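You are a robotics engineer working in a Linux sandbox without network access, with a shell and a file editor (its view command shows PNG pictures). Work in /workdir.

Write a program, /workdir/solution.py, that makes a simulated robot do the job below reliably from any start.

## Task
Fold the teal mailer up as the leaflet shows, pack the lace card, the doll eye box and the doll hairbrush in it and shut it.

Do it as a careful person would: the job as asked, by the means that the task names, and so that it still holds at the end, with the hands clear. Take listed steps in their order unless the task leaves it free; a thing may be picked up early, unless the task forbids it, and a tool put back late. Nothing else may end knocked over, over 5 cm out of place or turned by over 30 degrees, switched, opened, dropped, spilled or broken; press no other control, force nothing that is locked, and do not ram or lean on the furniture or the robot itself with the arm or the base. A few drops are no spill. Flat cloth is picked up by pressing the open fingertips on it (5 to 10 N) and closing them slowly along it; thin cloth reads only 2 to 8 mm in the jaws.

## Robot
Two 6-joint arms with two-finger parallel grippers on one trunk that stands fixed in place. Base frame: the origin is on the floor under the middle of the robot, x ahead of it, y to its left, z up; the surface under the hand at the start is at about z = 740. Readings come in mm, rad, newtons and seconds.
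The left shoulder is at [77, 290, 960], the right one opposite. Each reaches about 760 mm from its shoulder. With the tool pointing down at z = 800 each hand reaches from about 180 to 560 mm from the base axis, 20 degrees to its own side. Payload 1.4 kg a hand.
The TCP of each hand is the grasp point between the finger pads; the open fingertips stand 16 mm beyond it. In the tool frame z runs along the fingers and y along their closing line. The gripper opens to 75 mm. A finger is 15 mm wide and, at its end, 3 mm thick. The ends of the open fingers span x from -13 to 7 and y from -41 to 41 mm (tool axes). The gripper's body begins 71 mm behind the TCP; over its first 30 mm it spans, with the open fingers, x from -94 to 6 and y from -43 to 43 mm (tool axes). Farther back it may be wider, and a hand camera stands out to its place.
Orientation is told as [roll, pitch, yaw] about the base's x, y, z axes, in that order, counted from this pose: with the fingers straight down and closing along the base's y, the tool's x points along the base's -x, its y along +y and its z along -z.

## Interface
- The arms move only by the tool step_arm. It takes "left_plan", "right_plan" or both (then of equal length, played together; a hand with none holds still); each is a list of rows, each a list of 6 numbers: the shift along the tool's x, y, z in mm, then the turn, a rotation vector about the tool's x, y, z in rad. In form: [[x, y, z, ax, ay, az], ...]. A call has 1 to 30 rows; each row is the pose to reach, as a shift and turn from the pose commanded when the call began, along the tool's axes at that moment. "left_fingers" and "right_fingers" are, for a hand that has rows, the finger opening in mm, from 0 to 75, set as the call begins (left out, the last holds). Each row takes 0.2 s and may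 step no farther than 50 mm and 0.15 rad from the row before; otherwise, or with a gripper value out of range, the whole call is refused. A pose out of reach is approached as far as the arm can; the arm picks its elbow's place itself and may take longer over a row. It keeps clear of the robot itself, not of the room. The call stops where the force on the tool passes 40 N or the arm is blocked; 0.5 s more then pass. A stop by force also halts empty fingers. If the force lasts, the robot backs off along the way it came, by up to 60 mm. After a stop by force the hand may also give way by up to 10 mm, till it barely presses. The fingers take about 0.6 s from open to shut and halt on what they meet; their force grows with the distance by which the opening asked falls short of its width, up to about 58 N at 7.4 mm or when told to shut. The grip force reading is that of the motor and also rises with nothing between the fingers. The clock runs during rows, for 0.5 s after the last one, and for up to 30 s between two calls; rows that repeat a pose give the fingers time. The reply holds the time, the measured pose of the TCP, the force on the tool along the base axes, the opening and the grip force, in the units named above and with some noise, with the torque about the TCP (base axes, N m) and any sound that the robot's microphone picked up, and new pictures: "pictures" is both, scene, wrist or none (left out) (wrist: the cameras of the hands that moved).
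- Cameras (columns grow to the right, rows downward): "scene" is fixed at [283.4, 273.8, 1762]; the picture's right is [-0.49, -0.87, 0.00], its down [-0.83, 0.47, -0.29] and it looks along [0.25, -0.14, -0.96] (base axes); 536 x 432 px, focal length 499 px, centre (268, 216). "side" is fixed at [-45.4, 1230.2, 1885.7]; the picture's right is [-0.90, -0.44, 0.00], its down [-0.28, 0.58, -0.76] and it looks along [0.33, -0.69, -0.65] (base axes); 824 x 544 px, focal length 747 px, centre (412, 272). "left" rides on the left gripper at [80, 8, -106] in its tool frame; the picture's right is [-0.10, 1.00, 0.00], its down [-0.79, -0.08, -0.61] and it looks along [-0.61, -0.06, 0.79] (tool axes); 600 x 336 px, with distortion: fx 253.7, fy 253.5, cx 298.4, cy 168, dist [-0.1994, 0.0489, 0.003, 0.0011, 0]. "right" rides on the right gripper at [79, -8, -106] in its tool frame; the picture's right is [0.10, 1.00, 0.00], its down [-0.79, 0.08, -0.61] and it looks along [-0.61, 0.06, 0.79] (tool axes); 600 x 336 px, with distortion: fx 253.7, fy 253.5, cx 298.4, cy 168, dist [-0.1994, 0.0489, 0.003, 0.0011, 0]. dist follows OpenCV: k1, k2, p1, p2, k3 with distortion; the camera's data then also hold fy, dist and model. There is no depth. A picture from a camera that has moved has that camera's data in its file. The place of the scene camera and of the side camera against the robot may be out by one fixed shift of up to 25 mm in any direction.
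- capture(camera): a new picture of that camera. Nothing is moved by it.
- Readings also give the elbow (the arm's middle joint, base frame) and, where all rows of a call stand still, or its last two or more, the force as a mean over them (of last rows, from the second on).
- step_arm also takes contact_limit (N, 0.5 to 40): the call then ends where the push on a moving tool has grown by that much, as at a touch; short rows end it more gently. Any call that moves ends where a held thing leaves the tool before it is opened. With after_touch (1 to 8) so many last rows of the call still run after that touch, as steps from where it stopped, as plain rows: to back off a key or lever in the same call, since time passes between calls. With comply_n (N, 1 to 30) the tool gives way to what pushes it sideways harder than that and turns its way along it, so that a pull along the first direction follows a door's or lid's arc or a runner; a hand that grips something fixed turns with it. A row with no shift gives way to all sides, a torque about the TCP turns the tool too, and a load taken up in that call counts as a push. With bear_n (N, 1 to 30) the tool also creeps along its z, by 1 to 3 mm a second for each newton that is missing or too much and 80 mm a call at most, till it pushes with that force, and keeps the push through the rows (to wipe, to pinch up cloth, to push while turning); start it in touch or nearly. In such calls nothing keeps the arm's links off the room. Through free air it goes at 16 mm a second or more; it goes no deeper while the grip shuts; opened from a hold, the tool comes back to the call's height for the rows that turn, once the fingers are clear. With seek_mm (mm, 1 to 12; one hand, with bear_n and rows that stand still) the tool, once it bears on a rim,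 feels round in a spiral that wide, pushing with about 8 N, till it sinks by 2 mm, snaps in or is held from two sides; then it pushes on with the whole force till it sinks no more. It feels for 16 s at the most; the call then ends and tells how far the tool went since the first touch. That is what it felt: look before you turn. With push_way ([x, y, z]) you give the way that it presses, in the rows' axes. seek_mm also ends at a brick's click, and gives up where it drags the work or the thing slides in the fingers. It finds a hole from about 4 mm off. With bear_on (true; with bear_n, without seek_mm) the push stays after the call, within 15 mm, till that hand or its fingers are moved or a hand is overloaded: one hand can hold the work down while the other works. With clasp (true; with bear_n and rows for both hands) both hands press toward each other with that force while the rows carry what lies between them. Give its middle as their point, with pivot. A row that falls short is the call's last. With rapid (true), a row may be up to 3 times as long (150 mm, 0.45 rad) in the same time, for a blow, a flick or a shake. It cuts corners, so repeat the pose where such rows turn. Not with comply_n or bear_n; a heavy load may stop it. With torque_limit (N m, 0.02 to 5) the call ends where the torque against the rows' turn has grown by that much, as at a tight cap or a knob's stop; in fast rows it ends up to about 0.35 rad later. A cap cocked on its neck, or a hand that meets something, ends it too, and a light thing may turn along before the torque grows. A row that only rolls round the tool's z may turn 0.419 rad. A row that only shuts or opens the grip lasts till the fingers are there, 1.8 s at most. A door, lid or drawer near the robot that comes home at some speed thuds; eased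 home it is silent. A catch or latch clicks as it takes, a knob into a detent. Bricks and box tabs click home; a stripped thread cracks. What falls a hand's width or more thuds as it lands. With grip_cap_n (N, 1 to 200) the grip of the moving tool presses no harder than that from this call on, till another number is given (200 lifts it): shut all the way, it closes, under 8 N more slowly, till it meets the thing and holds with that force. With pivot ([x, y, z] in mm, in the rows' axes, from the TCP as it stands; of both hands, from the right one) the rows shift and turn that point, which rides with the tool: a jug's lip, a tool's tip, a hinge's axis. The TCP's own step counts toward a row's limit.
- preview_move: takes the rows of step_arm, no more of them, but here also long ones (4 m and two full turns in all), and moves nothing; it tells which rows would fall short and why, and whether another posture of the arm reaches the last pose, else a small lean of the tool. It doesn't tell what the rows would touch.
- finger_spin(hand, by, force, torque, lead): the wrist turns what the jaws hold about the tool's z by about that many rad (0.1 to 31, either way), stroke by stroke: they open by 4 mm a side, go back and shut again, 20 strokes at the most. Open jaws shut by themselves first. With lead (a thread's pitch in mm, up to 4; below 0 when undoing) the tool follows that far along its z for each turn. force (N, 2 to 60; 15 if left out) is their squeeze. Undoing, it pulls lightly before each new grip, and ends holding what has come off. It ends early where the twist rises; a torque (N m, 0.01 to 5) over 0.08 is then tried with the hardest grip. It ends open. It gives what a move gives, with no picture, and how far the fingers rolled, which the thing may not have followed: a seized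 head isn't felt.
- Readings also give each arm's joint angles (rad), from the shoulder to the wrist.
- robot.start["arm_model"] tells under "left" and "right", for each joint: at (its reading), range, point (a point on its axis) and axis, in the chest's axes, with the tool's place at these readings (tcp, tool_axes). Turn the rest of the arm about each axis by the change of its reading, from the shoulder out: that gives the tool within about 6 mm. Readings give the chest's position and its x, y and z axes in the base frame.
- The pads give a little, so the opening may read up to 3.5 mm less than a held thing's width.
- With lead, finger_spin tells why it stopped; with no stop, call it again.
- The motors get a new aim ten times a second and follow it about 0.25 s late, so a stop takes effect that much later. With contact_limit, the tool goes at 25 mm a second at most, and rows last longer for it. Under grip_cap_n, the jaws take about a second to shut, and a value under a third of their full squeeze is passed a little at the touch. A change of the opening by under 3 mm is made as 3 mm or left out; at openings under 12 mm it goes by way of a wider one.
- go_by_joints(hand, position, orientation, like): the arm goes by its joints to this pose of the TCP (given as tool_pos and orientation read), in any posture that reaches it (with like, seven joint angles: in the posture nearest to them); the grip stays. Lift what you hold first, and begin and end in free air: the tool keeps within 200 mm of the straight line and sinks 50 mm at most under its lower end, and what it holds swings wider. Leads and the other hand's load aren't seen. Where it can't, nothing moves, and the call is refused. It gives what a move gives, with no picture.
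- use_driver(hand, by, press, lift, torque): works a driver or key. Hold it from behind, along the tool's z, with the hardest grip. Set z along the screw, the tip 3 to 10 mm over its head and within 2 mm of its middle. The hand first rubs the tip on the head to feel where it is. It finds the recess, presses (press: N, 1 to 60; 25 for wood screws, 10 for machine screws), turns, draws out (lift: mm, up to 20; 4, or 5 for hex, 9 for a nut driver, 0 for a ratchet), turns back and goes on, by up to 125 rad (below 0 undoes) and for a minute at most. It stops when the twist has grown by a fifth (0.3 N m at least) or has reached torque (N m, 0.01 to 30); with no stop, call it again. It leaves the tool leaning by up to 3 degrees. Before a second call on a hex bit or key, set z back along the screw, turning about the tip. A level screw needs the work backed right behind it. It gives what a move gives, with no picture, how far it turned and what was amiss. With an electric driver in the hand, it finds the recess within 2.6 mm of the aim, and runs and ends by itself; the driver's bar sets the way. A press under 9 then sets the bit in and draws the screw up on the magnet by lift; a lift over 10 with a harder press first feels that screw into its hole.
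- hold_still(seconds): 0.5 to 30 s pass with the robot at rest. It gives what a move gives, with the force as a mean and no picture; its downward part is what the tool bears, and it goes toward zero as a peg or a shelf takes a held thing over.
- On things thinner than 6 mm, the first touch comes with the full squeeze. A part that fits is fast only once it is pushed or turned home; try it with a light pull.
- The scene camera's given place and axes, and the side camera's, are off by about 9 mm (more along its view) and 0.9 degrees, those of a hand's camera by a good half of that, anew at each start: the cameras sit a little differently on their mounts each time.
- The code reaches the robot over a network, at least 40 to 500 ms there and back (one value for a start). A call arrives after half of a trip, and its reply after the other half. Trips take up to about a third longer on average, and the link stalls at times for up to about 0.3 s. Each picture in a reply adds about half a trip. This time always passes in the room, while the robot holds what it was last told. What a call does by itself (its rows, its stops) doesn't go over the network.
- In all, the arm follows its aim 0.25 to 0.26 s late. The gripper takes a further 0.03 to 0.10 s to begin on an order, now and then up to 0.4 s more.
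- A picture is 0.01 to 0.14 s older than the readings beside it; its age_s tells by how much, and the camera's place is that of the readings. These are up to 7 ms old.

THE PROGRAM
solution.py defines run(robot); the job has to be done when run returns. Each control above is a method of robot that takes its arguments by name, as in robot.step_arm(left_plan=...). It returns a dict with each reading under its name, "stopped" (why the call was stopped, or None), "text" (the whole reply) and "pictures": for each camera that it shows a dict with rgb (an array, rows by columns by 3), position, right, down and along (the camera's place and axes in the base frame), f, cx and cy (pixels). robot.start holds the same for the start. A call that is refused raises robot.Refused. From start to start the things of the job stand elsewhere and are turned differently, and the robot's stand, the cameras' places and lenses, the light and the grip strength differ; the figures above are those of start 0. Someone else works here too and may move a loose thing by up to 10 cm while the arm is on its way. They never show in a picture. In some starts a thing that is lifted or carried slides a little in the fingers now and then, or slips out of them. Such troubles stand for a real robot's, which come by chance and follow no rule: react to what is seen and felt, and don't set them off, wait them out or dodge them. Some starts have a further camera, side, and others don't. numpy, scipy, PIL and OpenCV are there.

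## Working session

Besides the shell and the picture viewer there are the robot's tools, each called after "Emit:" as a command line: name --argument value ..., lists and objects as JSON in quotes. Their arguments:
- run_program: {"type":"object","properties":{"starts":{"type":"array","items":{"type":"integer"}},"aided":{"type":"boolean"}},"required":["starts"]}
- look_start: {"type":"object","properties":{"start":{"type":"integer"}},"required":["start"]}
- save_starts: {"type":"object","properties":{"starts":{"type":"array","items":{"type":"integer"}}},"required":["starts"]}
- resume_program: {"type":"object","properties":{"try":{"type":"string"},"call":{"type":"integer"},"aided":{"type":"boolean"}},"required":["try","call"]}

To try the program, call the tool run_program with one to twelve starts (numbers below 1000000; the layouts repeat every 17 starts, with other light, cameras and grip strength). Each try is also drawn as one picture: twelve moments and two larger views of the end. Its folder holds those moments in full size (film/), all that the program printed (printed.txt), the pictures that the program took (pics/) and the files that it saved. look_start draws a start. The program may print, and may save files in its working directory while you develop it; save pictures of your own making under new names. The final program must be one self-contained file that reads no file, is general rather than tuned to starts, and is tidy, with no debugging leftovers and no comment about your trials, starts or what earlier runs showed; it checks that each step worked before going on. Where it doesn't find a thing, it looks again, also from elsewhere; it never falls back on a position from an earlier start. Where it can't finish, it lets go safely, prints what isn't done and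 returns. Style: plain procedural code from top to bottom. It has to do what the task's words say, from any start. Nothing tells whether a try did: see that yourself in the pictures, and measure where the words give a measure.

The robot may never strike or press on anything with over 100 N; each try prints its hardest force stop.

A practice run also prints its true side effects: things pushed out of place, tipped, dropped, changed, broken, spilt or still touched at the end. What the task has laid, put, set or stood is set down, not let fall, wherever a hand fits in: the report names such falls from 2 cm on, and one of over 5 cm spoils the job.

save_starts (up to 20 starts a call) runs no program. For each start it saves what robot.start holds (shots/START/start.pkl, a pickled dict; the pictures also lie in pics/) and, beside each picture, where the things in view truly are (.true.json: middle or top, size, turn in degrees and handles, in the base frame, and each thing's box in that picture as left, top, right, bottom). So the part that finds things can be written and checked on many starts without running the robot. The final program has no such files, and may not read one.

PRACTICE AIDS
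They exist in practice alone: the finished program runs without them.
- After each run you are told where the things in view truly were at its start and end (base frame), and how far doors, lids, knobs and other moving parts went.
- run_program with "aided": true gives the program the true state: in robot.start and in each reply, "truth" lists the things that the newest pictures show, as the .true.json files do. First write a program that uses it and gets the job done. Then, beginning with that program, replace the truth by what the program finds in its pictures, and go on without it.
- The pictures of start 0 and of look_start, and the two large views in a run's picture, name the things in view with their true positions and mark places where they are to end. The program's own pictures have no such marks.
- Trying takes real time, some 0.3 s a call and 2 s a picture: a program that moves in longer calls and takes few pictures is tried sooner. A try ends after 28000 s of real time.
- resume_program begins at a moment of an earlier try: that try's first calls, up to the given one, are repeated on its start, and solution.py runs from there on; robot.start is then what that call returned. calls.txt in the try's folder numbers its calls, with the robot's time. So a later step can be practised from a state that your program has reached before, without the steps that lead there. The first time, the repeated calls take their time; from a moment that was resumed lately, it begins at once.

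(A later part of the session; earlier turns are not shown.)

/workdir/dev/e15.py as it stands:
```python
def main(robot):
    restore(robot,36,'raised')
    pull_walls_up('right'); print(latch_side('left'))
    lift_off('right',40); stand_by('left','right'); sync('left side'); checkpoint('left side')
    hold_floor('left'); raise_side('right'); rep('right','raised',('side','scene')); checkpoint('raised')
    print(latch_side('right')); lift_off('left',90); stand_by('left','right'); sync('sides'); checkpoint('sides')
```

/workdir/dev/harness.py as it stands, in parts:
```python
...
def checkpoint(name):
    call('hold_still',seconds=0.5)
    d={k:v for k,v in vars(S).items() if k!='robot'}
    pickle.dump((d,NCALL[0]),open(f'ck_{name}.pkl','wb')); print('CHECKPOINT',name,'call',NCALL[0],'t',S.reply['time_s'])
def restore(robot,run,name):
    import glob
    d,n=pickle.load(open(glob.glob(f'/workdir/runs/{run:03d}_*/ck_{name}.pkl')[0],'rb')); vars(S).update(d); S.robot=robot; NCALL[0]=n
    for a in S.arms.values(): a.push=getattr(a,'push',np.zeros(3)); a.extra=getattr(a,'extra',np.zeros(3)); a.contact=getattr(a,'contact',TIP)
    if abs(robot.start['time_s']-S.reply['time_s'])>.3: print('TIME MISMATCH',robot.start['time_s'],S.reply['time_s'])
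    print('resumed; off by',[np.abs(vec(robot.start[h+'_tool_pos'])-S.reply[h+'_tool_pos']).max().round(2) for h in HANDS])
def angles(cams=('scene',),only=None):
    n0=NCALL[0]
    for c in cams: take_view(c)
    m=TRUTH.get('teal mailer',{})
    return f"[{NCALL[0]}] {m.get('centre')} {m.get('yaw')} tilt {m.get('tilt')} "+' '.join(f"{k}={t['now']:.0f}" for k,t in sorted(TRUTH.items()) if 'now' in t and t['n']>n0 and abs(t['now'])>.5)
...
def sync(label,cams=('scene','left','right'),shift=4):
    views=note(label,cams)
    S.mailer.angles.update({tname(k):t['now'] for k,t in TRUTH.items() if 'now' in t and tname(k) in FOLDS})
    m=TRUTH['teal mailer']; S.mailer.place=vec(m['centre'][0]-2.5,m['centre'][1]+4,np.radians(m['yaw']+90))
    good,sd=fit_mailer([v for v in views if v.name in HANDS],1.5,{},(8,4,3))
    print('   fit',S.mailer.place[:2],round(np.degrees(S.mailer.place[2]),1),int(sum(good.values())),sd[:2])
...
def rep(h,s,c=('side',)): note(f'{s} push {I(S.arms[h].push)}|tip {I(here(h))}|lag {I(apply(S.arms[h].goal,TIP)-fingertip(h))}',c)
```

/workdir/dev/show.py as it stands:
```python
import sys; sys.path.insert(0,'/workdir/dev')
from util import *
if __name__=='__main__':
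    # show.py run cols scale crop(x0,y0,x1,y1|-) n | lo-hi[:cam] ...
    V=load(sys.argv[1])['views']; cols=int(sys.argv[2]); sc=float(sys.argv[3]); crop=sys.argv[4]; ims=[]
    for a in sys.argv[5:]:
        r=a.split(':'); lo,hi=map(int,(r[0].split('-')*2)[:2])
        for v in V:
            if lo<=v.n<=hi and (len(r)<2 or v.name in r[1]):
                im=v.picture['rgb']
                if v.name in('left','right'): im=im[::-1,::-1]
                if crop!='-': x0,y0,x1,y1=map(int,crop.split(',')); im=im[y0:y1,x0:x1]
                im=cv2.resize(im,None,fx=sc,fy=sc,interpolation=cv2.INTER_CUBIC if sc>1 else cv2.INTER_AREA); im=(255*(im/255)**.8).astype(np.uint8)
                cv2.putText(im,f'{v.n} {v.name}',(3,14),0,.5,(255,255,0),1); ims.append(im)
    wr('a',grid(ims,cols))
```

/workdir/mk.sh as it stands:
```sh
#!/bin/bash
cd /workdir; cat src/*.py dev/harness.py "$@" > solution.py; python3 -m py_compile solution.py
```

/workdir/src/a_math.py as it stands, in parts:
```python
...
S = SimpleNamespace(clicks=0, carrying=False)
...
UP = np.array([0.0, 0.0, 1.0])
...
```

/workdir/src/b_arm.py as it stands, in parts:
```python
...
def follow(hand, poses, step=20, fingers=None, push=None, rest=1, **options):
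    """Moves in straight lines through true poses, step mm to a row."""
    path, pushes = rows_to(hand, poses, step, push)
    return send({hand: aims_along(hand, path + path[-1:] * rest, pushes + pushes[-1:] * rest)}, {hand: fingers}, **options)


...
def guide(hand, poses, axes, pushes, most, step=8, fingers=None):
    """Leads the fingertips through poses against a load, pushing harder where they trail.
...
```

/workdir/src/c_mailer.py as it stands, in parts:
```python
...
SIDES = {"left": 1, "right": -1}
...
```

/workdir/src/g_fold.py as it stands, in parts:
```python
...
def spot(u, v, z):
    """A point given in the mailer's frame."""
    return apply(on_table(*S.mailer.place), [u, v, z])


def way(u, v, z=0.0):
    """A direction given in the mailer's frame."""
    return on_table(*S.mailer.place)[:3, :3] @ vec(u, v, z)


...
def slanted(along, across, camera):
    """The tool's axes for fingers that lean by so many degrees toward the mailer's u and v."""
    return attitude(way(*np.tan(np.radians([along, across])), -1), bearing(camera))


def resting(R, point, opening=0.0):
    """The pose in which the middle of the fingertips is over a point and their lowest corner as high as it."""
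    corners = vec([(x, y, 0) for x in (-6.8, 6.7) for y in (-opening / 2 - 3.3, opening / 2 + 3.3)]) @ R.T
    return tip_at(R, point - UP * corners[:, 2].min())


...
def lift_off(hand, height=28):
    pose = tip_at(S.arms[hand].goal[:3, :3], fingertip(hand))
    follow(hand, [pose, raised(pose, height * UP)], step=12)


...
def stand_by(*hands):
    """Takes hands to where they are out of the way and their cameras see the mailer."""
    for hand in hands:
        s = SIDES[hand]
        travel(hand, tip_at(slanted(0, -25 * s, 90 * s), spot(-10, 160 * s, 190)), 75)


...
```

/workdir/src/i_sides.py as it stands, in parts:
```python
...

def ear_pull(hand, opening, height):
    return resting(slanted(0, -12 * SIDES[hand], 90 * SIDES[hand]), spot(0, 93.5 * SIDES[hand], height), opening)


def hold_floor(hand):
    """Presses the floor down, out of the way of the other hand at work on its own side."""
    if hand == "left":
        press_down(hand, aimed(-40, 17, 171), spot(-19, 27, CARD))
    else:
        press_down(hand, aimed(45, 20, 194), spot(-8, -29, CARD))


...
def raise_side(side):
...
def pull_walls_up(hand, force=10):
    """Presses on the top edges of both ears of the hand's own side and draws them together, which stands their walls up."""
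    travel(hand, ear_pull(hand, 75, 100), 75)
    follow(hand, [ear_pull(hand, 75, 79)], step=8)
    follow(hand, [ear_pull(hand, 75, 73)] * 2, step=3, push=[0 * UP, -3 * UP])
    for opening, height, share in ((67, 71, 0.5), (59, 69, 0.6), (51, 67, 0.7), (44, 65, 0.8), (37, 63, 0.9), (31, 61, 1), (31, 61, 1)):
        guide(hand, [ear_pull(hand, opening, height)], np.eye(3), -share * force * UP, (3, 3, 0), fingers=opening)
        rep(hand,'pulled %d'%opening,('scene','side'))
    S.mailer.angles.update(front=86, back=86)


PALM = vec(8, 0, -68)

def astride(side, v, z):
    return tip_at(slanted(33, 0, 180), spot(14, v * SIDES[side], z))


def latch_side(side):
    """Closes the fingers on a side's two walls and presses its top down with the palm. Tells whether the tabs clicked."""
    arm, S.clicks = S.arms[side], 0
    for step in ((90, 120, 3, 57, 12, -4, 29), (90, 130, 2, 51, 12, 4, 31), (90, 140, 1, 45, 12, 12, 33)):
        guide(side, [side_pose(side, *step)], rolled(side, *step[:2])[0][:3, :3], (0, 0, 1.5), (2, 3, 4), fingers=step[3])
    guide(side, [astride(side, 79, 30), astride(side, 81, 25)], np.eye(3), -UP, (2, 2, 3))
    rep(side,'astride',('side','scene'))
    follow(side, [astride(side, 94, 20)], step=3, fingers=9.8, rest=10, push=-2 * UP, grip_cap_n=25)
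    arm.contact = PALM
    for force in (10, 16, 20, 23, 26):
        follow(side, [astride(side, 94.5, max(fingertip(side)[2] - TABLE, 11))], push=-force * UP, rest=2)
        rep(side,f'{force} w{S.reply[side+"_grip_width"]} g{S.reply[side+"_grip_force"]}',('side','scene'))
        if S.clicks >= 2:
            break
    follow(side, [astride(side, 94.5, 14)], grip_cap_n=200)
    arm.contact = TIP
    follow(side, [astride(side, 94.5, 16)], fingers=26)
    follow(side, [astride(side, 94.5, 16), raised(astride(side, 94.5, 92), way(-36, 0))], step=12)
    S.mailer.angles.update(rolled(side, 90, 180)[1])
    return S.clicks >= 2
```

```bash
cd /workdir && cat dev/lg.py dev/util.py; python3 dev/lg.py 43 right 473 500 | cut -c1-200;  python3 dev/lg.py 42 right 466 492 | cut -c1-200
```

```text
# lg.py run hand lo hi : tip (mailer frame at end), goal error, force
exec(open('/workdir/dev/off.py').read())
L=load(sys.argv[1]); h=sys.argv[2]; lo,hi=int(sys.argv[3]),int(sys.argv[4])
for e in L['log']:
    if lo<=e['n']<=hi and e['name']!='capture':
        t=apply(e['true'][h],TIP); g=apply(e['goal'][h],TIP); r=e['r']
        print(e['n'],'%.0fs'%r['time_s'],'tip',t-[0,0,740],'err',t-g,'rot %.1f'%np.degrees(np.linalg.norm(rotvec_of(e['true'][h][:3,:3].T@e['goal'][h][:3,:3]))),'F',r[h+'_contact_force'],'w',r[h+'_grip_width'],'aim-q',((e['aim'][h]-e['q'][h])*1000).round().astype(int),r['stopped'] or '')
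        if len(sys.argv)>5: print(r['text'][:int(sys.argv[5])])
import sys; sys.path.insert(0,'/workdir/dev')
from kin import *
import glob
def load(n,start=None):
    d=sorted(glob.glob(f'/workdir/runs/{int(n):03d}_*'))[0]
    return pickle.load(open(d+'/log.pkl','rb'))
def proj(p,C,X):
    Y=(np.asarray(X,float)-C[:3,3])@C[:3,:3]; z=np.maximum(Y[...,2],1e-3); x=Y[...,0]/z; y=Y[...,1]/z
    if 'dist' in p:
        k1,k2,p1,p2,k3=p['dist']; r=x*x+y*y; f=1+r*(k1+r*(k2+r*k3))
        x,y=x*f+2*p1*x*y+p2*(r+2*x*x),y*f+p1*(r+2*y*y)+2*p2*x*y
    return np.stack([p['f']*x+p['cx'],p.get('fy',p['f'])*y+p['cy']],-1)
def rect(p,C,B,ur=(-160,350),vr=(-270,270),s=2,z=0):
    u,v=np.meshgrid(np.arange(ur[1],ur[0],-1/s),np.arange(vr[1],vr[0],-1/s),indexing='ij')
    X=np.stack([u,v,u*0+z],-1)@B[:3,:3].T+B[:3,3]
    m=proj(p,C,X).astype(np.float32)
    return cv2.remap(p['rgb'],m[...,0],m[...,1],cv2.INTER_CUBIC)
def wr(n,im): cv2.imwrite('/workdir/tmp/'+n+'.png',np.ascontiguousarray(im[...,::-1]))
def grid(ims,c):
    h=max(i.shape[0] for i in ims); w=max(i.shape[1] for i in ims)
    ims=[np.pad(i,((0,h-i.shape[0]),(0,w-i.shape[1]),(0,0))) for i in ims]
    while len(ims)%c: ims.append(ims[0]*0)
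    return np.vstack([np.hstack(ims[i:i+c]) for i in range(0,len(ims),c)])
def crops(run,ns,cols=2,side=(280,200,560,400),scene=(220,100,500,300),size=(560,400),g=.7):
    ims=[]
    for v in load(run)['views']:
        if v.n in ns:
            im=v.picture['rgb']
            if v.name in('left','right'): im=im[::-1,::-1][:,65:535]
            else: x0,y0,x1,y1=side if v.name=='side' else scene; im=im[y0:y1,x0:x1]
            im=cv2.resize(im,size,interpolation=cv2.INTER_CUBIC); im=(255*(im/255)**g).astype(np.uint8); cv2.putText(im,f'{v.n} {v.name}',(3,14),0,.5,(255,255,0),1); ims.append(im)
    wr('a',grid(ims,cols))
473 734s tip [365.9 -66.3 187.5] err [-2.2  1.2 -2.5] rot 0.9 F [3.4, 1.9, 0.0] w 75.0 aim-q [ -3 -13  -1  19   4  -2] 
474 736s tip [366.  -66.3 187.6] err [-2.1  1.2 -2.4] rot 0.9 F [2.7, 2.4, 1.2] w 75.0 aim-q [ -3 -14   1  16   5  -2] 
475 738s tip [365.8 -66.2 187.5] err [-2.2  1.4 -2.5] rot 0.9 F [2.8, 2.2, 0.2] w 75.0 aim-q [ -3 -14   0  17   5  -3] 
476 744s tip [ 363.7 -162.3   27.3] err [-3.   4.5 -5.7] rot 1.1 F [-1.1, 0.0, 2.9] w 0.0 aim-q [-12  -6   5  14   6   0] 
477 746s tip [ 365.5 -134.5    1.2] err [-0.6  4.5 -1.9] rot 0.8 F [2.4, -1.4, -1.6] w 0.0 aim-q [ -1 -28  14   6   4   0] 
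478 747s tip [ 363.3 -129.6   17. ] err [-2.8  6.1 -1. ] rot 1.2 F [0.9, -1.9, -1.4] w 0.0 aim-q [ -2 -31   6  30  -4  -2] 
479 749s tip [ 363.6 -124.6   33.9] err [-2.4  5.3 -1. ] rot 1.2 F [3.7, -1.7, -2.7] w 0.0 aim-q [ -2 -34   4  30  -2   0] 
480 750s tip [ 364.9 -118.6   52.4] err [-0.9  3.   0.2] rot 1.3 F [6.0, -1.3, -3.3] w 0.0 aim-q [  0 -36   8  18  -2   7] 
481 751s tip [ 364.6 -109.7   71.5] err [-1.1  4.   0.8] rot 1.4 F [1.6, -0.1, -3.4] w 0.0 aim-q [ -1 -37   2  19  -3   5] 
482 752s tip [365.8 -93.3  92.1] err [0.5 1.  1.4] rot 1.5 F [1.5, -1.4, -0.3] w 0.0 aim-q [  7 -34  -5   2  -3  12] 
483 754s tip [366.7 -75.2 108.1] err [1.8 3.2 4.7] rot 2.5 F [0.5, -2.4, -2.2] w 0.0 aim-q [  9 -32   1   7   9   5] 
484 755s tip [366.7 -52.5 122.3] err [2.  9.  9.2] rot 3.3 F [-1.2, -0.6, -2.9] w 0.0 aim-q [  0 -27 -10  11  22   3] 
485 756s tip [365.9 -39.2 125.1] err [1.6 5.3 5. ] rot 2.0 F [0.4, -0.6, -2.3] w 0.0 aim-q [  1 -26 -11   9  20   3] 
486 757s tip [363.9 -23.  127.3] err [-0.   3.7  2.7] rot 1.9 F [-0.7, -1.7, -2.2] w 0.0 aim-q [  5 -28 -14   6  25   3] 
487 758s tip [364.1  -4.3 130. ] err [0.5 4.1 3.7] rot 1.7 F [-0.1, -0.3, -3.4] w 0.0 aim-q [  4 -20 -19  10  21   3] 
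488 760s tip [363.2  11.3 129.8] err [-0.1  3.7  4.2] rot 1.3 F [4.6, 1.7, -0.2] w 0.0 aim-q [  4 -18 -12  15  22   0] 
489 761s tip [361.8  23.8 121.4] err [-1.2  0.3 -1.5] rot 0.8 F [-0.4, -1.9, 0.5] w 0.0 aim-q [  5   7 -18  16  22   2] 
490 762s tip [363.6  40.3 119.2] err [0.9 2.3 1.8] rot 0.9 F [-3.1, -2.4, -0.4] w 0.0 aim-q [  4  10 -16  17  20   5] 
491 764s tip [363.7  45.7 112.6] err [1.1 2.5 1.9] rot 0.8 F [-1.8, -1.8, 0.4] w 0.0 aim-q [  4  11 -14  19  21   9] 
492 765s tip [362.8  49.5 103.9] err [0.3 1.9 1.4] rot 0.9 F [-3.9, -6.2, -0.9] w 0.0 aim-q [  5  15 -21  26  22   9] 
493 766s tip [362.1  40.7  98.7] err [-1.1  1.3 -1.1] rot 0.8 F [2.7, 4.2, -0.6] w 17.9 aim-q [ -3 -23  10  -3  11  -5] 
494 767s tip [362.8  32.5  98.8] err [-1.1  1.7  0.8] rot 0.5 F [2.6, 4.9, -0.1] w 36.0 aim-q [ -6 -19  11  -6   7 -11] 
495 768s tip [365.   24.1  96.5] err [0.5 1.8 0.4] rot 0.5 F [1.8, 2.1, 0.4] w 54.1 aim-q [ -8 -19   8   3   3 -12] 
496 769s tip [365.3  14.7  94.5] err [0.2 0.  0.2] rot 0.5 F [3.0, 3.3, -0.3] w 70.1 aim-q [ -6 -14   0   9   5  -6] 
497 770s tip [367.2  19.3  86.4] err [2.4 1.7 1.6] rot 0.8 F [-1.8, -3.1, -0.7] w 70.1 aim-q [  3  10 -13   1  16   1] 
498 771s tip [364.7  23.2  74.6] err [0.4 2.4 0.4] rot 0.8 F [-2.4, -4.8, 0.5] w 67.0 aim-q [  3  10 -17   5  20   2] 
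499 772s tip [365.7  27.7  65.8] err [1.7 4.7 2.9] rot 0.8 F [-2.5, -4.5, 0.9] w 63.0 aim-q [ 2  7 -3 -5 19  6] 
466 735s tip [365.7 -68.5 186.6] err [-2.4 -0.9 -3.4] rot 0.5 F [3.3, 2.3, 0.0] w 74.6 aim-q [ -3 -13  -3  15  -3  -3] 
467 738s tip [365.8 -68.2 186.8] err [-2.3 -0.7 -3.2] rot 0.5 F [2.2, 1.7, -0.5] w 74.6 aim-q [ -4 -14  -2  14  -3  -3] 
468 742s tip [ 378.2 -149.6   28.3] err [-2.2  1.8 -4.7] rot 0.6 F [1.7, 0.0, 1.3] w 0.0 aim-q [-10   0  14  -5  -7  10] 
469 745s tip [ 376.4 -123.     1.3] err [ 0.2  0.8 -1.8] rot 0.5 F [3.0, -1.3, -2.0] w 0.0 aim-q [  4 -21  10   2  -2   0] 
470 746s tip [ 372.6 -117.5   19.1] err [-3.   2.9  1.1] rot 1.5 F [3.3, -1.5, -2.6] w 0.0 aim-q [  4 -27   7  14  -2   8] 
471 748s tip [ 371.9 -111.7   34.9] err [-2.9  2.9  0.1] rot 1.4 F [2.6, -1.3, -2.5] w 0.0 aim-q [  2 -29   6  13  -3   5] 
472 749s tip [ 371.6 -103.1   53.1] err [-1.9  3.3  1. ] rot 1.2 F [4.8, -0.3, -2.3] w 0.0 aim-q [  1 -30  10   5  -1  11] 
473 750s tip [372.7 -97.4  71. ] err [0.3 1.1 0.3] rot 1.2 F [2.7, 0.2, -3.3] w 0.0 aim-q [  5 -34  12   5   4  15] 
474 752s tip [370.8 -77.7  91.5] err [1.2 2.  1.1] rot 1.0 F [3.4, -1.6, -1.8] w 0.0 aim-q [  4 -27   5   0  -2   6] 
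475 753s tip [368.4 -61.8 105.9] err [1.2 2.1 2.9] rot 1.5 F [5.8, -0.9, -1.7] w 0.0 aim-q [  7 -26   6  -1   5   8] 
476 754s tip [365.8 -45.3 115.9] err [1.1 2.  3.1] rot 1.6 F [6.8, -0.6, -1.0] w 0.0 aim-q [  9 -21   2   6   9   3] 
477 755s tip [361.8 -28.5 121.6] err [-0.4  2.   1.8] rot 1.2 F [4.8, -0.5, -1.1] w 0.0 aim-q [  6 -21   4   0   9   8] 
478 757s tip [358.2 -11.9 125. ] err [-1.3  1.1  0.8] rot 1.1 F [2.8, -1.5, -1.0] w 0.0 aim-q [  7 -23   6 -10  13   9] 
479 758s tip [358.1   6.7 128.9] err [1.3 1.6 2.9] rot 1.4 F [1.4, -0.7, -0.1] w 0.0 aim-q [ 10 -17   0  -1  17  10] 
480 759s tip [356.1  23.9 128.8] err [1.7 3.  3.5] rot 1.3 F [1.0, -0.9, -0.2] w 0.0 aim-q [  9 -19 -10  -5  19   9] 
481 760s tip [353.3  40.1 125.4] err [1.2 3.6 2.8] rot 1.4 F [0.3, -1.9, -0.6] w 0.0 aim-q [  7  -9 -15   6  19   0] 
482 762s tip [350.8  52.4 118.5] err [0.8 1.6 1.4] rot 1.0 F [-3.2, -3.4, 1.0] w 0.0 aim-q [  6  17 -18   9  14   1] 
483 763s tip [350.2  56.9 113. ] err [1.  1.  2.4] rot 0.5 F [-2.9, -4.0, 0.6] w 0.0 aim-q [  5  18 -10  18  11   5] 
484 764s tip [349.3  61.1 105.6] err [0.7 0.7 3.2] rot 0.6 F [-0.7, -2.4, 0.7] w 0.0 aim-q [  5  23 -12  21  10  11] 
485 765s tip [350.2  59.6 103.2] err [0.  7.3 3.5] rot 1.9 F [3.0, 5.0, 0.9] w 17.9 aim-q [-7 -7 11 21  7 -8] 
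486 766s tip [352.2  48.6 101.5] err [0.2 4.7 3.6] rot 1.3 F [3.0, 6.0, 1.6] w 36.2 aim-q [ -7  -4  15  21  10 -13] 
487 767s tip [354.1  37.1  96.6] err [0.3 1.8 0.7] rot 0.7 F [3.6, 4.1, 1.4] w 54.1 aim-q [ -6  -7  14  24  13 -11] 
488 768s tip [355.9  26.6  94.4] err [ 0.6 -1.3  0.1] rot 0.4 F [-0.2, -0.5, 1.1] w 70.2 aim-q [-6 -2  5 30 22 -8] 
489 769s tip [354.9  28.3  82.7] err [ 0.4 -2.9 -2.2] rot 0.5 F [-3.1, -4.5, 1.5] w 70.2 aim-q [ 3 17 -9 16 18  4] 
490 770s tip [354.2  32.   72.9] err [ 0.4 -2.3 -1.3] rot 0.4 F [-2.0, -3.8, 1.2] w 67.2 aim-q [ 4 15 -6  8 20  6] 
491 771s tip [353.4  36.   64.4] err [ 0.3 -0.4  1.4] rot 0.4 F [-1.8, -3.0, 1.2] w 63.2 aim-q [  5  21 -11  11  24   5] 
```

```bash
cd /workdir && python3 dev/show.py 43 2 1.15 - 469-471 && echo ok
```

```text
ok
```

View /workdir/tmp/a.png

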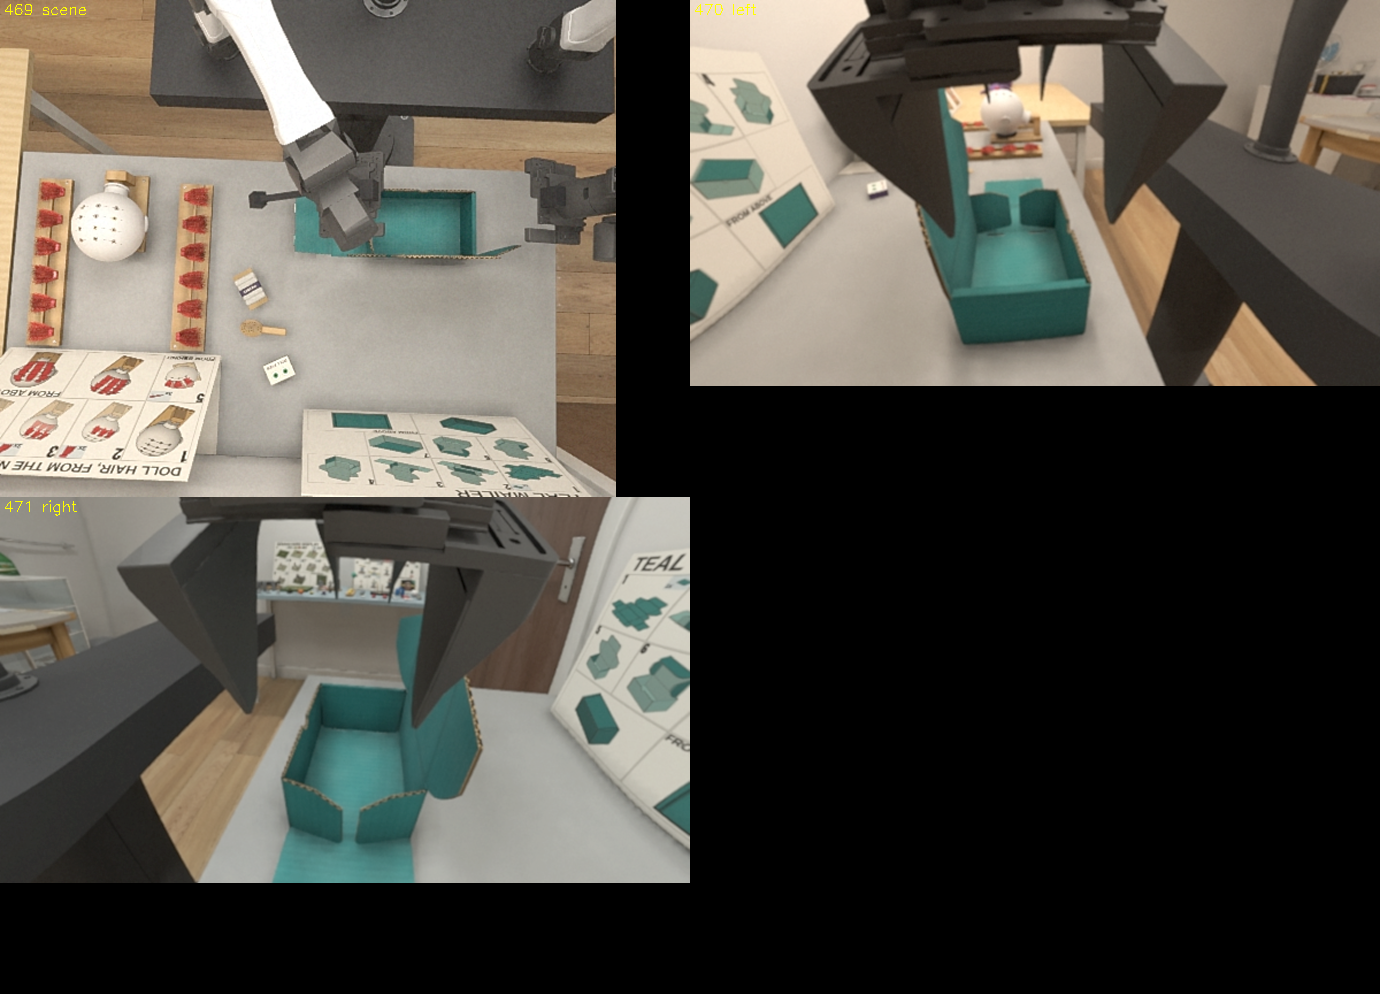

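```bash
cd /workdir && python3 - <<'EOF'
p='src/i_sides.py'; s=open(p).read()
s=s.replace('''def ear_pull(hand, opening, height):
    return resting(slanted(0, -12 * SIDES[hand], 90 * SIDES[hand]), spot(0, 93.5 * SIDES[hand], height), opening)
''','''def ear_pull(hand, opening, height, v=95):
    return resting(slanted(0, -12 * SIDES[hand], 90 * SIDES[hand]), spot(0, v * SIDES[hand], height), opening)
''')
a=s.index('    for opening, height, share in'); b=s.index('    S.mailer.angles.update(front=86')
s=s[:a]+'''    for t in np.r_[np.linspace(0.12, 1, 8), 1]:
        push = way(0, -2 * t * SIDES[hand], -5 - 4 * t)
        guide(hand, [ear_pull(hand, 75 - 57 * t, 73 - 13 * t, 95 - 6 * t)], np.eye(3), push, (3, 3, 0), fingers=75 - 57 * t)
        if t>.4: rep(hand,'pulled %d'%(75-57*t),('scene','side'))
'''+s[b:]
s=s.replace('''        if S.clicks >= 2:
            break
''','''        if S.clicks >= 2:
            follow(side, [astride(side, 94.5, 9)], push=-(force + 4) * UP, rest=2)
            break
''')
open(p,'w').write(s)
EOF
./mk.sh dev/e15.py
```

```text
(no output)
```

Emit:
resume_program --try "036_start5" --call 419 --aided true

```text
start 5: the program crashed; ended at 777 s after 86 calls; force stops 0; side effects: mailer is still touched; mailer left inner is still touched; picture: runs/044_start5/film.png
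truly, at the start (base frame, mm): teal mailer middle [386.0, 19.0, 741.0], turned -92.0 degrees; lace card middle [515.0, -240.0, 748.0], turned 31.0 degrees; teal mailer inside top [390.0, 19.0, 743.0], turned -92.0 degrees; doll eye box middle [673.0, -175.0, 748.0], turned -64.0 degrees; doll hairbrush middle [595.0, -211.0, 748.0], turned -94.0 degrees; teal mailer front wall middle [288.0, 23.0, 741.0], turned to 0.0 degrees (shut 90.0, open 0.0); teal mailer left front ear middle [293.0, 145.0, 741.0], turned to -0.0 degrees (shut 90.0, open 0.0); teal mailer right front ear middle [285.0, -100.0, 741.0], turned to -0.0 degrees (shut 90.0, open 0.0); teal mailer left outer wall middle [391.0, 154.0, 741.0], turned to 0.0 degrees (shut 90.0, open 0.0); teal mailer right outer wall middle [381.0, -116.0, 741.0], turned to -0.0 degrees (shut 90.0, open 0.0); teal mailer left wall top middle [392.0, 194.0, 741.0], turned to 0.0 degrees (shut 90.0, open 0.0); pinned hair strip middle [335.0, -358.0, 756.0], turned 180.0 degrees; teal mailer back wall middle [484.0, 15.0, 741.0], turned to -0.0 degrees (shut 90.0, open 0.0); pinned hair strip middle [335.0, -646.0, 756.0], turned 0.0 degrees; teal mailer right wall top middle [379.0, -156.0, 741.0], turned to 0.0 degrees (shut 90.0, open 0.0); teal mailer left inner wall middle [393.0, 233.0, 741.0], turned to 0.0 degrees (shut 90.0, open 0.0)
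truly, at the end (base frame, mm): teal mailer middle [358.0, 101.0, 741.0], turned -83.0 degrees; lace card middle [515.0, -240.0, 748.0], turned 31.0 degrees; teal mailer inside top [362.0, 102.0, 743.0], turned -83.0 degrees; doll eye box middle [673.0, -175.0, 748.0], turned -64.0 degrees; doll hairbrush middle [595.0, -211.0, 748.0], turned -94.0 degrees; teal mailer front wall middle [291.0, 93.0, 777.0], turned to 80.8 degrees (shut 90.0, open 0.0); teal mailer right front ear middle [329.0, -5.0, 780.0], turned to 73.7 degrees (shut 90.0, open 0.0); teal mailer left front ear middle [307.0, 191.0, 781.0], turned to 89.8 degrees (shut 90.0, open 0.0); teal mailer right back ear middle [411.0, 1.0, 780.0], turned to 67.4 degrees (shut 90.0, open 0.0); teal mailer left back ear middle [386.0, 201.0, 780.0], turned to 88.2 degrees (shut 90.0, open 0.0); teal mailer left outer wall middle [343.0, 225.0, 768.0], turned to 45.4 degrees (shut 90.0, open 0.0); teal mailer back wall middle [424.0, 109.0, 778.0], turned to 81.5 degrees (shut 90.0, open 0.0); teal mailer right outer wall middle [374.0, -33.0, 745.0], turned to 6.1 degrees (shut 90.0, open 0.0); teal mailer left inner wall middle [344.0, 217.0, 810.0], turned to 88.4 degrees (shut 90.0, open 0.0); teal mailer right lid wing middle [453.0, -3.0, 873.0], turned to 0.0 degrees (shut 90.0, open 0.0); teal mailer right wall top middle [378.0, -72.0, 750.0], turned to -1.6 degrees (shut 90.0, open 0.0)
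truly, parts that move: teal mailer front wall turns from 90 (shut) to 0 (open) degrees: 0 at the start, 0 to 82.3 on the way, 80.8 at the end; teal mailer left front ear turns from 90 (shut) to 0 (open) degrees: -0 at the start, -0 to 92.2 on the way, 89.8 at the end; teal mailer right front ear turns from 90 (shut) to 0 (open) degrees: -0 at the start, -0 to 98 on the way, 73.7 at the end; teal mailer left outer wall turns from 90 (shut) to 0 (open) degrees: 0 at the start, 0 to 90.9 on the way, 45.4 at the end; teal mailer right outer wall turns from 90 (shut) to 0 (open) degrees: -0 at the start, -0 to 26.3 on the way, 6.1 at the end; teal mailer left wall top turns from 90 (shut) to 0 (open) degrees: 0 at the start, 0 to 52.7 on the way, 29.9 at the end; teal mailer back wall turns from 90 (shut) to 0 (open) degrees: -0 at the start, -0 to 89.2 on the way, 81.5 at the end; teal mailer right wall top turns from 90 (shut) to 0 (open) degrees: 0 at the start, -1.7 to 13.7 on the way, -1.6 at the end
r=90 LFear=89 Linner=115 Louter=90 Ltop=34 RBear=90 RFear=86 F [ 4 -4  7] [0 2 7]
20 w31.5 g20.1 push -0 -0 -20|tip 18 85 35|lag -4 10 0 [461] [389.0, 88.0, 741.0] -1 t0 back=88.9 LBear=90 LFear=90 Linner=115 Louter=90 Ltop=36 RBear=90 RFear=86 F [ 3 -3  7] [1 0 6]
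23 w29.1 g20.3 push -0 -0 -23|tip 18 85 34|lag -4 9 1 [464] [389.0, 88.0, 741.0] -1 t0 back=88.8 LBear=90 LFear=90 Linner=116 Louter=90 Ltop=38 RBear=89 RFear=86 F [ 1 -4  8] [-1  1  6]
26 w26.1 g20.2 push -0 -0 -26|tip 17 88 33|lag -3 7 1 [467] [389.0, 88.0, 741.0] -1 t0 back=88.7 LBear=90 LFear=90 Linner=116 Louter=90 Ltop=41 RBear=89 RFear=85 F [ 1 -4 14] [0 0 6]
False
left side [476] [358.0, 101.0, 741.0] 7 t0 LBear=87 LFear=88 Linner=72 Louter=51 Ltop=26 Lwing=20 RFear=74 Rinner=16 F [-2 -1 -2] [3 1 1]
   fit [354.5 104.6] 7.1 299 [0.5 0.5]
CHECKPOINT left side call 477 t 733.3
  REACH 504 right  an: row 2 (row 2: the arm would meet the other arm; short by 5.0 mm and 0.017 rad)
real 78 cpu 2
Traceback (most recent call last):
  File "solution.py", line 1259, in run
    try: main(robot)
         ~~~~^^^^^^^
  File "solution.py", line 1281, in main
    hold_floor('left'); raise_side('right'); rep('right','raised',('side','scene')); checkpoint('raised')
                        ~~~~~~~~~~^^^^^^^^^
  File "solution.py", line 1179, in raise_side
    lead_side(side, steps[1:], (0, 0, 1.7), (1, 3, 3))
    ~~~~~~~~~^^^^^^^^^^^^^^^^^^^^^^^^^^^^^^^^^^^^^^^^^
  File "solution.py", line 1169, in lead_side
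    guide(side, [side_pose(side, outer, bend, lean, opening, reach)], rolled(side, outer, bend)[0][:3, :3], push, most, fingers=opening)
    ~~~~~^^^^^^^^^^^^^^^^^^^^^^^^^^^^^^^^^^^^^^^^^^^^^^^^^^^^^^^^^^^^^^^^^^^^^^^^^^^^^^^^^^^^^^^^^^^^^^^^^^^^^^^^^^^^^^^^^^^^^^^^^^^^^^^
  File "solution.py", line 324, in guide
    follow(hand, [pose], step=step, fingers=fingers, push=R @ (push + arm.extra), rest=0)
    ~~~~~~^^^^^^^^^^^^^^^^^^^^^^^^^^^^^^^^^^^^^^^^^^^^^^^^^^^^^^^^^^^^^^^^^^^^^^^^^^^^^^^
  File "solution.py", line 278, in follow
    return send({hand: aims_along(hand, path + path[-1:] * rest, pushes + pushes[-1:] * rest)}, {hand: fingers}, **options)
  File "solution.py", line 240, in send
    raise Trouble(f"the {hand} arm was held back")
<run_path>.Trouble: the right arm was held back
```

```bash
cd /workdir && head -14 runs/044_start5/printed.txt | cut -c1-250
```

```text
resumed; off by [np.float64(0.0), np.float64(0.1)]
pulled 46 push 0 1 -7|tip -1 -93 69|lag 1 1 -1 [428] [378.0, 89.0, 741.0] 1 t0 front=79.1 LBear=90 LFear=90 Linner=105 Louter=90 Ltop=10 RBear=88 RFear=88 F [-2  2  3] [ 0 -1 10]
pulled 39 push 0 2 -7|tip -1 -84 67|lag 1 -8 -1 [431] [378.0, 89.0, 741.0] 1 t0 front=80.4 LBear=90 LFear=90 Linner=105 Louter=90 Ltop=10 Lwing=27 RBear=98 RFear=98 F [-1  1  2] [-4 -3  8]
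pulled 32 push 1 1 -8|tip 0 -83 66|lag 0 -8 -1 [434] [378.0, 89.0, 741.0] 1 t0 front=81.0 LBear=90 LFear=90 Linner=105 Louter=90 Ltop=10 Lwing=27 RBear=98 RFear=97 F [0 0 3] [ 1  4 11]
pulled 25 push 1 1 -8|tip -0 -83 64|lag 0 -6 -1 [437] [378.0, 89.0, 741.0] 1 t0 front=82.3 LBear=90 LFear=90 Linner=105 Louter=90 Ltop=10 Lwing=27 RBear=97 RFear=96 F [1 1 3] [ 0  3 12]
pulled 18 push 1 1 -9|tip -3 -89 57|lag 3 0 4 [440] [380.0, 89.0, 741.0] 2 t0 front=74.3 LBear=90 LFear=90 Linner=106 Louter=89 Ltop=10 Lwing=14 RBear=91 RFear=90 F [0 1 2] [0 1 9]
pulled 18 push 1 0 -9|tip -3 -90 58|lag 3 1 4 [443] [380.0, 89.0, 741.0] 2 t0 front=74.2 LBear=90 LFear=90 Linner=106 Louter=89 Ltop=10 Lwing=14 RBear=91 RFear=89 F [-1  1  3] [1 3 7]
STOPPED 446 stopped in row 2 (left hand): the held thing left the tool; the commanded pose is now the measured one
astride push 1 2 -2|tip 24 75 39|lag -10 6 -14 [451] [392.0, 86.0, 741.0] -3 t0 back=89.1 front=75.0 LBear=90 LFear=90 Linner=115 Louter=90 Ltop=23 RBear=92 RFear=88 F [-5 -3 13] [0 1 6]
10 w35.8 g20.7 push -0 -0 -10|tip 20 81 37|lag -7 13 -1 [455] [389.0, 87.0, 741.0] -1 t0 back=89.0 front=76.5 LBear=90 LFear=89 Linner=115 Louter=90 Ltop=32 RBear=90 RFear=87 F [ 0 -4  0] [0 1 6]
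16 w33.8 g20.9 push -0 -0 -16|tip 18 83 35|lag -4 11 1 [458] [389.0, 87.0, 741.0] -1 t0 back=88.9 front=77.0 LBear=90 LFear=89 Linner=115 Louter=90 Ltop=34 RBear=90 RFear=86 F [ 4 -4  7] [0 2 7]
20 w31.5 g20.1 push -0 -0 -20|tip 18 85 35|lag -4 10 0 [461] [389.0, 88.0, 741.0] -1 t0 back=88.9 LBear=90 LFear=90 Linner=115 Louter=90 Ltop=36 RBear=90 RFear=86 F [ 3 -3  7] [1 0 6]
23 w29.1 g20.3 push -0 -0 -23|tip 18 85 34|lag -4 9 1 [464] [389.0, 88.0, 741.0] -1 t0 back=88.8 LBear=90 LFear=90 Linner=116 Louter=90 Ltop=38 RBear=89 RFear=86 F [ 1 -4  8] [-1  1  6]
26 w26.1 g20.2 push -0 -0 -26|tip 17 88 33|lag -3 7 1 [467] [389.0, 88.0, 741.0] -1 t0 back=88.7 LBear=90 LFear=90 Linner=116 Louter=90 Ltop=41 RBear=89 RFear=85 F [ 1 -4 14] [0 0 6]
```

```bash
cd /workdir && python3 - <<'EOF'
p='src/i_sides.py'; s=open(p).read()
a=s.index('    for t in np.r_[np.linspace(0.12'); b=s.index('    S.mailer.angles.update(front=86')
s=s[:a]+'''    for t in np.r_[np.linspace(0.1, 1, 10), 1]:
        guide(hand, [ear_pull(hand, 75 - 40 * t, 73 - 10 * t, 95)], np.eye(3), -(4 + 12 * t) * UP, (3, 3, 0), fingers=75 - 40 * t)
        if t>.35: rep(hand,'pulled %d'%(75-40*t),('scene','side'))
'''+s[b:]
s=s.replace('''PALM = vec''','''def release_ears(hand):
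    """Swings the ears under the fingertips back in before it leaves them."""
    for v in (95, 91, 87, 84, 84):
        guide(hand, [ear_pull(hand, 35, 62, v)], np.eye(3), way(0, -1.5 * SIDES[hand], -8), (3, 3, 0))
        rep(hand,'in %d'%v,('scene','side'))
    lift_off(hand, 40)


PALM = vec''')
open(p,'w').write(s)
EOF
cat > dev/e15.py <<'EOF'
def main(robot):
    restore(robot,36,'raised')
    pull_walls_up('right'); ok=latch_side('left'); print(ok)
    release_ears('right'); stand_by('left','right'); sync('left side'); checkpoint('left side')
    if not ok: return
    hold_floor('left'); raise_side('right'); rep('right','raised',('side','scene')); checkpoint('raised')
    print(latch_side('right')); lift_off('left',90); stand_by('left','right'); sync('sides'); checkpoint('sides')
EOF
./mk.sh dev/e15.py
```

```text
(no output)
```

Emit:
resume_program --try "036_start5" --call 419 --aided true

```text
start 5: the program crashed; ended at 720 s after 57 calls; force stops 0; side effects: mailer right front ear is still touched; mailer right back ear is still touched; mailer left side is still touched; mailer left inner is still touched; mailer flap is still touched; mailer left roll is still touched; picture: runs/045_start5/film.png
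truly, at the start (base frame, mm): teal mailer middle [386.0, 19.0, 741.0], turned -92.0 degrees; lace card middle [515.0, -240.0, 748.0], turned 31.0 degrees; teal mailer inside top [390.0, 19.0, 743.0], turned -92.0 degrees; doll eye box middle [673.0, -175.0, 748.0], turned -64.0 degrees; doll hairbrush middle [595.0, -211.0, 748.0], turned -94.0 degrees; teal mailer front wall middle [288.0, 23.0, 741.0], turned to 0.0 degrees (shut 90.0, open 0.0); teal mailer left front ear middle [293.0, 145.0, 741.0], turned to -0.0 degrees (shut 90.0, open 0.0); teal mailer right front ear middle [285.0, -100.0, 741.0], turned to -0.0 degrees (shut 90.0, open 0.0); teal mailer left outer wall middle [391.0, 154.0, 741.0], turned to 0.0 degrees (shut 90.0, open 0.0); teal mailer right outer wall middle [381.0, -116.0, 741.0], turned to -0.0 degrees (shut 90.0, open 0.0); teal mailer left wall top middle [392.0, 194.0, 741.0], turned to 0.0 degrees (shut 90.0, open 0.0); pinned hair strip middle [335.0, -358.0, 756.0], turned 180.0 degrees; teal mailer back wall middle [484.0, 15.0, 741.0], turned to -0.0 degrees (shut 90.0, open 0.0); pinned hair strip middle [335.0, -646.0, 756.0], turned 0.0 degrees; teal mailer right wall top middle [379.0, -156.0, 741.0], turned to 0.0 degrees (shut 90.0, open 0.0); teal mailer left inner wall middle [393.0, 233.0, 741.0], turned to 0.0 degrees (shut 90.0, open 0.0)
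truly, at the end (base frame, mm): teal mailer middle [378.0, 89.0, 741.0], turned -89.0 degrees; lace card middle [515.0, -240.0, 748.0], turned 31.0 degrees; teal mailer inside top [382.0, 90.0, 743.0], turned -89.0 degrees; doll eye box middle [673.0, -175.0, 748.0], turned -64.0 degrees; doll hairbrush middle [595.0, -211.0, 748.0], turned -94.0 degrees; teal mailer left outer wall middle [376.0, 188.0, 778.0], turned to 89.6 degrees (shut 90.0, open 0.0); teal mailer left inner wall middle [376.0, 181.0, 779.0], turned to 92.4 degrees (shut 90.0, open 0.0); teal mailer left front ear middle [341.0, 184.0, 778.0], turned to 89.5 degrees (shut 90.0, open 0.0); teal mailer left wall top middle [376.0, 185.0, 815.0], turned to 88.0 degrees (shut 90.0, open 0.0); teal mailer right front ear middle [345.0, -10.0, 778.0], turned to 82.3 degrees (shut 90.0, open 0.0); teal mailer right back ear middle [417.0, -8.0, 779.0], turned to 82.9 degrees (shut 90.0, open 0.0); teal mailer right outer wall middle [381.0, -46.0, 742.0], turned to 0.2 degrees (shut 90.0, open 0.0); teal mailer right lid wing middle [454.0, -24.0, 874.0], turned to 0.0 degrees (shut 90.0, open 0.0); teal mailer right wall top middle [382.0, -85.0, 742.0], turned to -0.1 degrees (shut 90.0, open 0.0); teal mailer back wall middle [443.0, 91.0, 778.0], turned to 85.4 degrees (shut 90.0, open 0.0); teal mailer front wall middle [315.0, 88.0, 778.0], turned to 87.6 degrees (shut 90.0, open 0.0)
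truly, parts that move: teal mailer front wall turns from 90 (shut) to 0 (open) degrees: 0 at the start, 0 to 87.6 on the way, 87.6 at the end; teal mailer left front ear turns from 90 (shut) to 0 (open) degrees: -0 at the start, -0 to 92.2 on the way, 89.5 at the end; teal mailer right front ear turns from 90 (shut) to 0 (open) degrees: -0 at the start, -0 to 85.5 on the way, 82.3 at the end; teal mailer left outer wall turns from 90 (shut) to 0 (open) degrees: 0 at the start, 0 to 90.9 on the way, 89.6 at the end; teal mailer right outer wall turns from 90 (shut) to 0 (open) degrees: -0 at the start, -0 to 0.2 on the way, 0.2 at the end; teal mailer left wall top turns from 90 (shut) to 0 (open) degrees: 0 at the start, 0 to 88 on the way, 88 at the end; teal mailer back wall turns from 90 (shut) to 0 (open) degrees: -0 at the start, -0 to 85.4 on the way, 85.4 at the end; teal mailer right wall top turns from 90 (shut) to 0 (open) degrees: 0 at the start, -0.1 to 0 on the way, -0.1 at the end
ar=84 RFear=83 F [0 1 2] [ 0 -1 15]
astride push 1 1 -1|tip 16 82 25|lag -2 -1 0 [456] [378.0, 89.0, 741.0] 1 t0 back=85.1 front=87.3 LBear=90 LFear=90 Linner=139 Louter=90 Ltop=8 RBear=84 RFear=83 F [-1 -1  1] [ 0 -1 14]
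STOPPED 457 stopped in row 15 (left hand): the held thing left the tool; the commanded pose is now the measured one
STOPPED 459 stopped in row 6 (left hand): the held thing left the tool; the commanded pose is now the measured one
10 w9.9 g2.2 push -0 -0 -10|tip 14 96 16|lag 0 -1 3 [462] [378.0, 89.0, 741.0] 1 t0 back=85.3 LBear=90 LFear=90 Linner=120 Louter=90 Ltop=59 RBear=83 RFear=82 F [0 0 5] [ 2  1 15]
16 w9.6 g0.5 push -0 -0 -16|tip 13 96 15|lag 1 -1 1 [465] [378.0, 89.0, 741.0] 1 t0 back=85.3 LBear=90 LFear=90 Linner=118 Louter=90 Ltop=62 RBear=83 RFear=82 F [ 2 -1 16] [ 2  1 15]
20 w9.4 g0.1 push -0 -0 -20|tip 13 96 13|lag 2 -2 1 [468] [378.0, 89.0, 741.0] 1 t0 back=85.3 LBear=90 LFear=90 Linner=113 Louter=90 Ltop=67 RBear=83 RFear=82 F [-2 -1 22] [ 1  0 14]
23 w9.4 g0.2 push -0 -0 -23|tip 11 97 11|lag 3 -3 2 [471] [378.0, 89.0, 741.0] 1 t0 back=85.3 LBear=90 LFear=90 Linner=103 Louter=90 Ltop=77 RBear=83 RFear=82 F [-2 -2 25] [ 3  0 14]
  SOUND 472 heard: click, click
26 w9.6 g0.5 push -0 -0 -26|tip 10 98 8|lag 4 -3 3 [474] [378.0, 89.0, 741.0] 1 t0 back=85.4 LBear=90 LFear=90 Linner=96 Louter=90 Ltop=84 RBear=83 RFear=82 F [-4 -1 25] [ 2  1 14]
  REACH 475 left h n: row 2 (row 2: the arm would meet the robot's body; short by 9.0 mm and 0.035 rad)
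real 39 cpu 1
Traceback (most recent call last):
  File "solution.py", line 1266, in run
    try: main(robot)
         ~~~~^^^^^^^
  File "solution.py", line 1286, in main
    pull_walls_up('right'); ok=latch_side('left'); print(ok)
                               ~~~~~~~~~~^^^^^^^^
  File "solution.py", line 1221, in latch_side
    follow(side, [astride(side, 94.5, 9)], push=-(force + 4) * UP, rest=2)
    ~~~~~~^^^^^^^^^^^^^^^^^^^^^^^^^^^^^^^^^^^^^^^^^^^^^^^^^^^^^^^^^^^^^^^^
  File "solution.py", line 278, in follow
    return send({hand: aims_along(hand, path + path[-1:] * rest, pushes + pushes[-1:] * rest)}, {hand: fingers}, **options)
  File "solution.py", line 240, in send
    raise Trouble(f"the {hand} arm was held back")
<run_path>.Trouble: the left arm was held back
```

```bash
cd /workdir && head -22 runs/045_start5/printed.txt | cut -c1-200
```

```text
resumed; off by [np.float64(0.0), np.float64(0.1)]
pulled 59 push 0 0 -9|tip -1 -97 70|lag 1 2 0 [428] [378.0, 89.0, 741.0] 1 t0 front=78.4 LBear=91 LFear=91 Linner=105 Louter=90 Ltop=10 RBear=84 RFear=84 F [-2  2  3] [-2  0 11]
pulled 55 push 0 0 -10|tip -2 -97 69|lag 2 2 -0 [431] [378.0, 89.0, 741.0] 1 t0 front=79.8 LBear=90 LFear=90 Linner=105 Louter=90 Ltop=10 RBear=84 RFear=84 F [-1  1  3] [-1 -1 12]
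pulled 51 push 0 1 -11|tip -2 -97 68|lag 1 2 0 [434] [378.0, 89.0, 741.0] 1 t0 front=81.0 LBear=90 LFear=90 Linner=105 Louter=90 Ltop=10 RBear=84 RFear=84 F [0 0 3] [-3 -2 12]
pulled 47 push 1 1 -12|tip -1 -98 67|lag 0 3 1 [437] [378.0, 89.0, 741.0] 1 t0 front=82.7 LBear=90 LFear=90 Linner=105 Louter=90 Ltop=10 RBear=84 RFear=84 F [1 1 3] [ 0  1 17]
pulled 43 push 1 1 -14|tip -2 -97 66|lag 2 2 1 [440] [378.0, 89.0, 741.0] 1 t0 front=84.2 LBear=90 LFear=90 Linner=105 Louter=90 Ltop=10 RBear=84 RFear=83 F [0 1 2] [-1 -2 16]
pulled 39 push 1 1 -15|tip -2 -97 65|lag 2 2 1 [443] [378.0, 89.0, 741.0] 1 t0 front=85.8 LBear=90 LFear=90 Linner=105 Louter=90 Ltop=10 Lwing=27 RBear=84 RFear=84 F [-1  1  3] [ 0 -1 17]
pulled 35 push 1 1 -16|tip -2 -97 63|lag 2 2 2 [446] [378.0, 89.0, 741.0] 1 t0 front=87.3 LBear=90 LFear=90 Linner=105 Louter=90 Ltop=10 Lwing=27 RBear=84 RFear=83 F [0 0 3] [ 1 -1 19]
pulled 35 push 1 1 -16|tip -1 -97 64|lag 1 2 1 [449] [378.0, 89.0, 741.0] 1 t0 front=87.3 LBear=90 LFear=90 Linner=105 Louter=90 Ltop=10 Lwing=27 RBear=84 RFear=83 F [0 1 2] [ 0 -1 15]
astride push 1 1 -1|tip 16 82 25|lag -2 -1 0 [456] [378.0, 89.0, 741.0] 1 t0 back=85.1 front=87.3 LBear=90 LFear=90 Linner=139 Louter=90 Ltop=8 RBear=84 RFear=83 F [-1 -1  1] [ 0 -1 14]
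STOPPED 457 stopped in row 15 (left hand): the held thing left the tool; the commanded pose is now the measured one
STOPPED 459 stopped in row 6 (left hand): the held thing left the tool; the commanded pose is now the measured one
10 w9.9 g2.2 push -0 -0 -10|tip 14 96 16|lag 0 -1 3 [462] [378.0, 89.0, 741.0] 1 t0 back=85.3 LBear=90 LFear=90 Linner=120 Louter=90 Ltop=59 RBear=83 RFear=82 F [0 0 5] [ 2  1 15]
16 w9.6 g0.5 push -0 -0 -16|tip 13 96 15|lag 1 -1 1 [465] [378.0, 89.0, 741.0] 1 t0 back=85.3 LBear=90 LFear=90 Linner=118 Louter=90 Ltop=62 RBear=83 RFear=82 F [ 2 -1 16] [ 2  1 15]
20 w9.4 g0.1 push -0 -0 -20|tip 13 96 13|lag 2 -2 1 [468] [378.0, 89.0, 741.0] 1 t0 back=85.3 LBear=90 LFear=90 Linner=113 Louter=90 Ltop=67 RBear=83 RFear=82 F [-2 -1 22] [ 1  0 14]
23 w9.4 g0.2 push -0 -0 -23|tip 11 97 11|lag 3 -3 2 [471] [378.0, 89.0, 741.0] 1 t0 back=85.3 LBear=90 LFear=90 Linner=103 Louter=90 Ltop=77 RBear=83 RFear=82 F [-2 -2 25] [ 3  0 14]
  SOUND 472 heard: click, click
26 w9.6 g0.5 push -0 -0 -26|tip 10 98 8|lag 4 -3 3 [474] [378.0, 89.0, 741.0] 1 t0 back=85.4 LBear=90 LFear=90 Linner=96 Louter=90 Ltop=84 RBear=83 RFear=82 F [-4 -1 25] [ 2  1 14]
  REACH 475 left h n: row 2 (row 2: the arm would meet the robot's body; short by 9.0 mm and 0.035 rad)
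real 39 cpu 1
Traceback (most recent call last):
```

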